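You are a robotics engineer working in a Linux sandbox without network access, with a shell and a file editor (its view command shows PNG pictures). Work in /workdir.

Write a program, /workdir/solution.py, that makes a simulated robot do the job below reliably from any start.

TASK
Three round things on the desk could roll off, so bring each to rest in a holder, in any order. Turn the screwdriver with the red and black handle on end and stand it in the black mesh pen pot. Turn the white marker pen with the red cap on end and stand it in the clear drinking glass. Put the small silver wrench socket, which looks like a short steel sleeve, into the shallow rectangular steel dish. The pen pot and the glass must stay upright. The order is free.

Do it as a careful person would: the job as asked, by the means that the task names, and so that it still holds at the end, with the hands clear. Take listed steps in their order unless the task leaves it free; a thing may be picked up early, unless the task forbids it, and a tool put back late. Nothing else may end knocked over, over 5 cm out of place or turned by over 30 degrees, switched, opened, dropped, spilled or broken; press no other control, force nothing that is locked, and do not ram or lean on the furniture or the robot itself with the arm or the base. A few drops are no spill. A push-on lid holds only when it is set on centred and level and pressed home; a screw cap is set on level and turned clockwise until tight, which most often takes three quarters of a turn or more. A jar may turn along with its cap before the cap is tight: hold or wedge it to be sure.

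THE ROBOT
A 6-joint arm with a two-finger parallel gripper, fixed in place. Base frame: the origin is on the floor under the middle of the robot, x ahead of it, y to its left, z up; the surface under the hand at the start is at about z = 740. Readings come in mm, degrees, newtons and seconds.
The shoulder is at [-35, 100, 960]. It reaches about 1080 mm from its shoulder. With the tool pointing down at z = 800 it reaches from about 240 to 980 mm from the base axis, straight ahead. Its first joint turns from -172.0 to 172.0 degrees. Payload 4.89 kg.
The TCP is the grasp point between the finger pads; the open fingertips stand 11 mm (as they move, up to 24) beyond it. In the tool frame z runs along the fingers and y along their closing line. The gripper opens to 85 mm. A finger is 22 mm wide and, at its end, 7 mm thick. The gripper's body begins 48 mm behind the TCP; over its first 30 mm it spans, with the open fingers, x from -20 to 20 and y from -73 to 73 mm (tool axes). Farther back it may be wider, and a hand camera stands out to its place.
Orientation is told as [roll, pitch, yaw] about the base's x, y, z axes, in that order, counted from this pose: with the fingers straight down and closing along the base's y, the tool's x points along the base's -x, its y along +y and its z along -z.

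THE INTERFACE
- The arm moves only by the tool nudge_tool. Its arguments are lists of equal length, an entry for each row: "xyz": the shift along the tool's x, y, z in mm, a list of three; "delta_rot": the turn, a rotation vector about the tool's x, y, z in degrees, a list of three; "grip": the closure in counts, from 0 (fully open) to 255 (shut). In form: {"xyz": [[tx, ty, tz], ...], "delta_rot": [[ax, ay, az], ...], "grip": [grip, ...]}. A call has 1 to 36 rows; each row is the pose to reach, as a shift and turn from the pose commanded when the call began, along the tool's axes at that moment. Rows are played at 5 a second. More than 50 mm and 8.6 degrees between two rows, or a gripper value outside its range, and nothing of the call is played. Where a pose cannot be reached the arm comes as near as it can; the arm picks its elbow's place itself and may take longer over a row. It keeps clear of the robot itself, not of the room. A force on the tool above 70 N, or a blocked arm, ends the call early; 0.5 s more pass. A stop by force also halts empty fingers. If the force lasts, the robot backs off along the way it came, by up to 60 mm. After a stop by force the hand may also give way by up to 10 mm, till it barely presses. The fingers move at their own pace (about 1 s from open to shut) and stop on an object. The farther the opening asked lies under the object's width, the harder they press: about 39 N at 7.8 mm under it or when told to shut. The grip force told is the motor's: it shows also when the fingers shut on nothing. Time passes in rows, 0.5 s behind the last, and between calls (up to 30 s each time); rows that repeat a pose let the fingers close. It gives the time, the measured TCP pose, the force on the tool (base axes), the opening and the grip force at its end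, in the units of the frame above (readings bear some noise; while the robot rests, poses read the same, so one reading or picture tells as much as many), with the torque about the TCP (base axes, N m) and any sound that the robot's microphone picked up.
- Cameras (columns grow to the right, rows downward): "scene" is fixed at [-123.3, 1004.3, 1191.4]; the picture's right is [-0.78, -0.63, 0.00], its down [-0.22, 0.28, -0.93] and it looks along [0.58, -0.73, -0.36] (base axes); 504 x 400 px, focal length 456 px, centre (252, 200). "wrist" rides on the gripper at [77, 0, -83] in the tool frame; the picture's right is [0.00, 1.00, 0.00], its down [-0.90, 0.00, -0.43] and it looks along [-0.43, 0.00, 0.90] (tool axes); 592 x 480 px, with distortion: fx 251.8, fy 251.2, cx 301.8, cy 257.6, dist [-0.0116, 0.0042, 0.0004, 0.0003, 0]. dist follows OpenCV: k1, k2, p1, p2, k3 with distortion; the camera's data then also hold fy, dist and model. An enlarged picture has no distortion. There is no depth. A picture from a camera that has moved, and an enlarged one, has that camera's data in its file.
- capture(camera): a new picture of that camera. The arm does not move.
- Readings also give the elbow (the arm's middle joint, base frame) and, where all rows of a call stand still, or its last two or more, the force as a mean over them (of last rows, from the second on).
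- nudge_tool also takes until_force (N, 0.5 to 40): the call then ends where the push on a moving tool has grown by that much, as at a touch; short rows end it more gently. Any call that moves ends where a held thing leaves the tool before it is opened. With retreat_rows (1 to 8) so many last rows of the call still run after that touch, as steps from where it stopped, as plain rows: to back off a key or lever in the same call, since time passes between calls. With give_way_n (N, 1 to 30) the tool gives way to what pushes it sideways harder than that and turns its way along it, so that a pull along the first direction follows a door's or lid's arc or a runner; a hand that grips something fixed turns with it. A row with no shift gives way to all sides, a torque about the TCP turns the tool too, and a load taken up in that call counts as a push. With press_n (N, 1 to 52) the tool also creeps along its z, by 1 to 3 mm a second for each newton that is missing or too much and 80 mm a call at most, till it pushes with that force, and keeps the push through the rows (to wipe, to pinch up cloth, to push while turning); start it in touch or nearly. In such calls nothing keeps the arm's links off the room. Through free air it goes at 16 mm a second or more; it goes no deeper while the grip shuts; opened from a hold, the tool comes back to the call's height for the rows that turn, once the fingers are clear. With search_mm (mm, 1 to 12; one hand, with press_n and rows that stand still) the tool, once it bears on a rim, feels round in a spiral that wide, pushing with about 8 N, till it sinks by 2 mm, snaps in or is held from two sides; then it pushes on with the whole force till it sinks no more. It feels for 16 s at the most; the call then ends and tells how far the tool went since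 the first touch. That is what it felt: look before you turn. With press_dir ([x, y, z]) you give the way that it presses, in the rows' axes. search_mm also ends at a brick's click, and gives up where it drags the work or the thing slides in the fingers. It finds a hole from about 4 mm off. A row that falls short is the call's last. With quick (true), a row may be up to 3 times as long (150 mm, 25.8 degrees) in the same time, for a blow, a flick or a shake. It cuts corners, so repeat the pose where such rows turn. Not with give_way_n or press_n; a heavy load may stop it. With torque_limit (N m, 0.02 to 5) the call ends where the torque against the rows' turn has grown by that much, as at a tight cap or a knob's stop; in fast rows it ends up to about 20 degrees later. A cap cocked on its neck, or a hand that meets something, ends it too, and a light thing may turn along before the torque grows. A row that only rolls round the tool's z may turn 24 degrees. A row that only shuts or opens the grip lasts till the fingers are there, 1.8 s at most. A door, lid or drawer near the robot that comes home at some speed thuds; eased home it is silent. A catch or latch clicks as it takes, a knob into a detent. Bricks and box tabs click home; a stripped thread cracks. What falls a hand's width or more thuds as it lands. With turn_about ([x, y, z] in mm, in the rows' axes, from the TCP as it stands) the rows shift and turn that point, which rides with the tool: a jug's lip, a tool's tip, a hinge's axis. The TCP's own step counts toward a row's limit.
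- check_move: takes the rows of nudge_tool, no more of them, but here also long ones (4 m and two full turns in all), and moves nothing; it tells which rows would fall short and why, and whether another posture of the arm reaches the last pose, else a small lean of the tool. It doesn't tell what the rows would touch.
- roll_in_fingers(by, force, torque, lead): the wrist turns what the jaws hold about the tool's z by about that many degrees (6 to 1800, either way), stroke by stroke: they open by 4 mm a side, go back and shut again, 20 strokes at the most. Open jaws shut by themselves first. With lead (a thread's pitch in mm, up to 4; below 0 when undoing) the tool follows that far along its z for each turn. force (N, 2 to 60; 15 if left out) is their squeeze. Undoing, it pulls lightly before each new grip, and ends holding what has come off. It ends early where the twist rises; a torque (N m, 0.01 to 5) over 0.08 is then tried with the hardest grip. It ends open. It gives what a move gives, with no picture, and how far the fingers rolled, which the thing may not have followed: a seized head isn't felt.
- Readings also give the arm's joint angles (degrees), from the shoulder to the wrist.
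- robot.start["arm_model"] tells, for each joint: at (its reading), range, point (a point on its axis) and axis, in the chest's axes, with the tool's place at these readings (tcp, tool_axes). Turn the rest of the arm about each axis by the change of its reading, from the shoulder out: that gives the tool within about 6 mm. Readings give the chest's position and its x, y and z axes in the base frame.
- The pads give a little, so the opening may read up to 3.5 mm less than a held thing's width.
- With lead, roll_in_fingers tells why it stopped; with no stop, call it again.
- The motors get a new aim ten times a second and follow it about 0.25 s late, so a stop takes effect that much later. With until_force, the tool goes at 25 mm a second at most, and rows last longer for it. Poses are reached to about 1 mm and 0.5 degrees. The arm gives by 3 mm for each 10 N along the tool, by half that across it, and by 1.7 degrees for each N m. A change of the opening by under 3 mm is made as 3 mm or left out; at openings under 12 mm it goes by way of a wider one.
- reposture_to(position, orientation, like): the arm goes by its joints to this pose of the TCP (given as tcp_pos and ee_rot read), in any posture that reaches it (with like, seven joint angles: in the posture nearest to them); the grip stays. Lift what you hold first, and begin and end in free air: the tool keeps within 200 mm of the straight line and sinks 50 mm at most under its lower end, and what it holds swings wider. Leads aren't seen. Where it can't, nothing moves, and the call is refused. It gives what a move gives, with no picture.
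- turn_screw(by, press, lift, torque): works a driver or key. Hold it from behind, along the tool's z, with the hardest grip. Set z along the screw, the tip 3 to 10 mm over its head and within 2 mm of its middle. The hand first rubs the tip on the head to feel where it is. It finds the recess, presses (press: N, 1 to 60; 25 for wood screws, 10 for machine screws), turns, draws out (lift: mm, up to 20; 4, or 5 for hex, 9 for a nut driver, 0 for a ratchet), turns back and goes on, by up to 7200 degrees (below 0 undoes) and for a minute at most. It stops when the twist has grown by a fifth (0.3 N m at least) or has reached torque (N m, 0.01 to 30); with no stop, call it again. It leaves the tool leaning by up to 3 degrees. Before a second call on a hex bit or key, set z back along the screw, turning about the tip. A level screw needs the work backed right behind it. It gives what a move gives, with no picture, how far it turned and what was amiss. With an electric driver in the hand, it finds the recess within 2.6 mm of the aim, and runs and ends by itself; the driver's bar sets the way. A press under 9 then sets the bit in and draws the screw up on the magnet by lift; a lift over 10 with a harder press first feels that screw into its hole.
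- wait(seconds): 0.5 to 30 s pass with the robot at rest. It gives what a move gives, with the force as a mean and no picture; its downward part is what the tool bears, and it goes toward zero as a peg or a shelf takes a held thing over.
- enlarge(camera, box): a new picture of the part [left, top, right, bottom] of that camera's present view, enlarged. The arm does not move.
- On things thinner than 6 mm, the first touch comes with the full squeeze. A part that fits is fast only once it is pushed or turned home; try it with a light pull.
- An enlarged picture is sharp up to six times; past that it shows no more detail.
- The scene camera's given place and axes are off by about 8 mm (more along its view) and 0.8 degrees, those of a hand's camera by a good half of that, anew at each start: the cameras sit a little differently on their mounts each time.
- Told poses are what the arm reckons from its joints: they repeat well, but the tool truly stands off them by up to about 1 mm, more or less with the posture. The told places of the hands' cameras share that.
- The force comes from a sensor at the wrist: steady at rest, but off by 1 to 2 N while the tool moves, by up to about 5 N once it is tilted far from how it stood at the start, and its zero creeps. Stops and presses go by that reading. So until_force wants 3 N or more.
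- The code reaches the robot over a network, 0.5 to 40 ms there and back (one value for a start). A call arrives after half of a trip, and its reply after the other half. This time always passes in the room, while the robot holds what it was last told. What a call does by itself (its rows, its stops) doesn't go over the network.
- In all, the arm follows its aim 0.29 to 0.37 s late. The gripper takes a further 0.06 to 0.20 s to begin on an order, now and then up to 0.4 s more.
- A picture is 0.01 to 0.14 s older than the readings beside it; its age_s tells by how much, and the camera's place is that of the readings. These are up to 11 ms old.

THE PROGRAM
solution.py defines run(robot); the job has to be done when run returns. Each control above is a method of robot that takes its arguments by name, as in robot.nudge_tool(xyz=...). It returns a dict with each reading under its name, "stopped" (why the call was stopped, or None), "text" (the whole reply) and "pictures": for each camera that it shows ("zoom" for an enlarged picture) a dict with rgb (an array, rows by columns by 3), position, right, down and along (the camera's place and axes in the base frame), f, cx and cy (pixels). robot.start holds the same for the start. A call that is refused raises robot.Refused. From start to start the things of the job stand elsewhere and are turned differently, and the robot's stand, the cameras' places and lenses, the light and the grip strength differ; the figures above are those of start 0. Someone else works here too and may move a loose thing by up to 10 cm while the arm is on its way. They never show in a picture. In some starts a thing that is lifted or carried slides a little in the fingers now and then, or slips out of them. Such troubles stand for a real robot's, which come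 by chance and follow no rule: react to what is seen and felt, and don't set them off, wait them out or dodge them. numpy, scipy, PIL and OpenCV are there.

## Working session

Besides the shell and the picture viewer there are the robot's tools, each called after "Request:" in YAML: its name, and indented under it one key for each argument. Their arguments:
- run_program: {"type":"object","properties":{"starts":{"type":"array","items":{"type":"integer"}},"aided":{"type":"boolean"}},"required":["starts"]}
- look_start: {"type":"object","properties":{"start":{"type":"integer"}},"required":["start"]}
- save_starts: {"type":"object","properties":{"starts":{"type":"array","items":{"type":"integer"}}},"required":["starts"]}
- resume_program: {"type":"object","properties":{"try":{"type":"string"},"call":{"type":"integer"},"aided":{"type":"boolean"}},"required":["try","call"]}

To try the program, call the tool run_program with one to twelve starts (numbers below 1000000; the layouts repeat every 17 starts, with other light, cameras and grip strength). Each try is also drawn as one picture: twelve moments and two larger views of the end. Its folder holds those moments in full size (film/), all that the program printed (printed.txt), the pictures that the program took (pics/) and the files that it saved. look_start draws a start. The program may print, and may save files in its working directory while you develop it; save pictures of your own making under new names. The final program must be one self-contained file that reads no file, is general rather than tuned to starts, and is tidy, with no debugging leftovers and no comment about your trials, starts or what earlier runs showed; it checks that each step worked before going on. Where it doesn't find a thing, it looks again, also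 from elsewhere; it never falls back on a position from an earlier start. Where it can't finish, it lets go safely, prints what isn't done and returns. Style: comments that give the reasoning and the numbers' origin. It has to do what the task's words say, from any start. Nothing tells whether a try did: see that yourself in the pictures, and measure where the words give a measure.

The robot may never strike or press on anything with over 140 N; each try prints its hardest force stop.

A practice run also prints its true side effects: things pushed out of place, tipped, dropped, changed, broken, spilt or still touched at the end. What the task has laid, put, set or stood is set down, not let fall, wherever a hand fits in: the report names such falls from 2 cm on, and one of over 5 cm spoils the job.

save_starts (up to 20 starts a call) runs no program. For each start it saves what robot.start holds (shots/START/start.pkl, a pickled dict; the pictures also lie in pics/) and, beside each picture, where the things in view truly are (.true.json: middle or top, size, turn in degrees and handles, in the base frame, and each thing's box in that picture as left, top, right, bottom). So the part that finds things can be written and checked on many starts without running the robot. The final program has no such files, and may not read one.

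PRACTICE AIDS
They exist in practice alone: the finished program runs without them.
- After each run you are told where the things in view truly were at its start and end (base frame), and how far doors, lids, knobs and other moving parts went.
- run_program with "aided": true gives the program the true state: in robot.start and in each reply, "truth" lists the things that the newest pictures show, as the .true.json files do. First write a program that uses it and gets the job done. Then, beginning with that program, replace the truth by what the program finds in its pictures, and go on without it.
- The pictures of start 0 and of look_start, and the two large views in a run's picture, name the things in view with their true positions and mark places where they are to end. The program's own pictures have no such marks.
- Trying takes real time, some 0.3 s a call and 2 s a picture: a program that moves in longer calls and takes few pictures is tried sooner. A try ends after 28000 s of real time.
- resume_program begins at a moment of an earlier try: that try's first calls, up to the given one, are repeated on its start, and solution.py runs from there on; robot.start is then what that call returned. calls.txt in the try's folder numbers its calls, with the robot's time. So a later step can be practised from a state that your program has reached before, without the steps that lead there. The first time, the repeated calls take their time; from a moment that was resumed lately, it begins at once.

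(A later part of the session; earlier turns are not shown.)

View /workdir/dev/out.png

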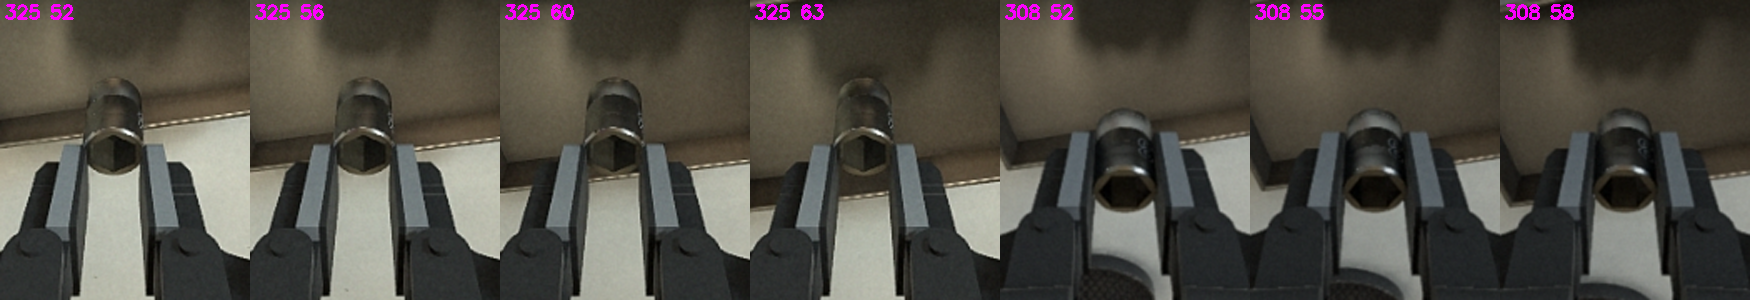

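```bash
cd /workdir && for r in 027_start300 028_start323 029_start335; do cmp solution.py runs/$r/solution.py && echo same $r; done; grep -n "open(\|pickle\|truth\|print(\|import " solution.py; wc -l solution.py
```

```text
same 027_start300
same 028_start323
same 029_start335
11:from contextlib import suppress
12:from dataclasses import dataclass, replace
13:from itertools import combinations, permutations, product
15:import cv2
16:import numpy as np
17:from scipy import ndimage
18:from scipy.optimize import least_squares, minimize
19:from scipy.spatial.transform import Rotation
1498:            print(f"Not done: the {task.thing} is not in the {task.holder} ({trouble}).")
1498 solution.py
```

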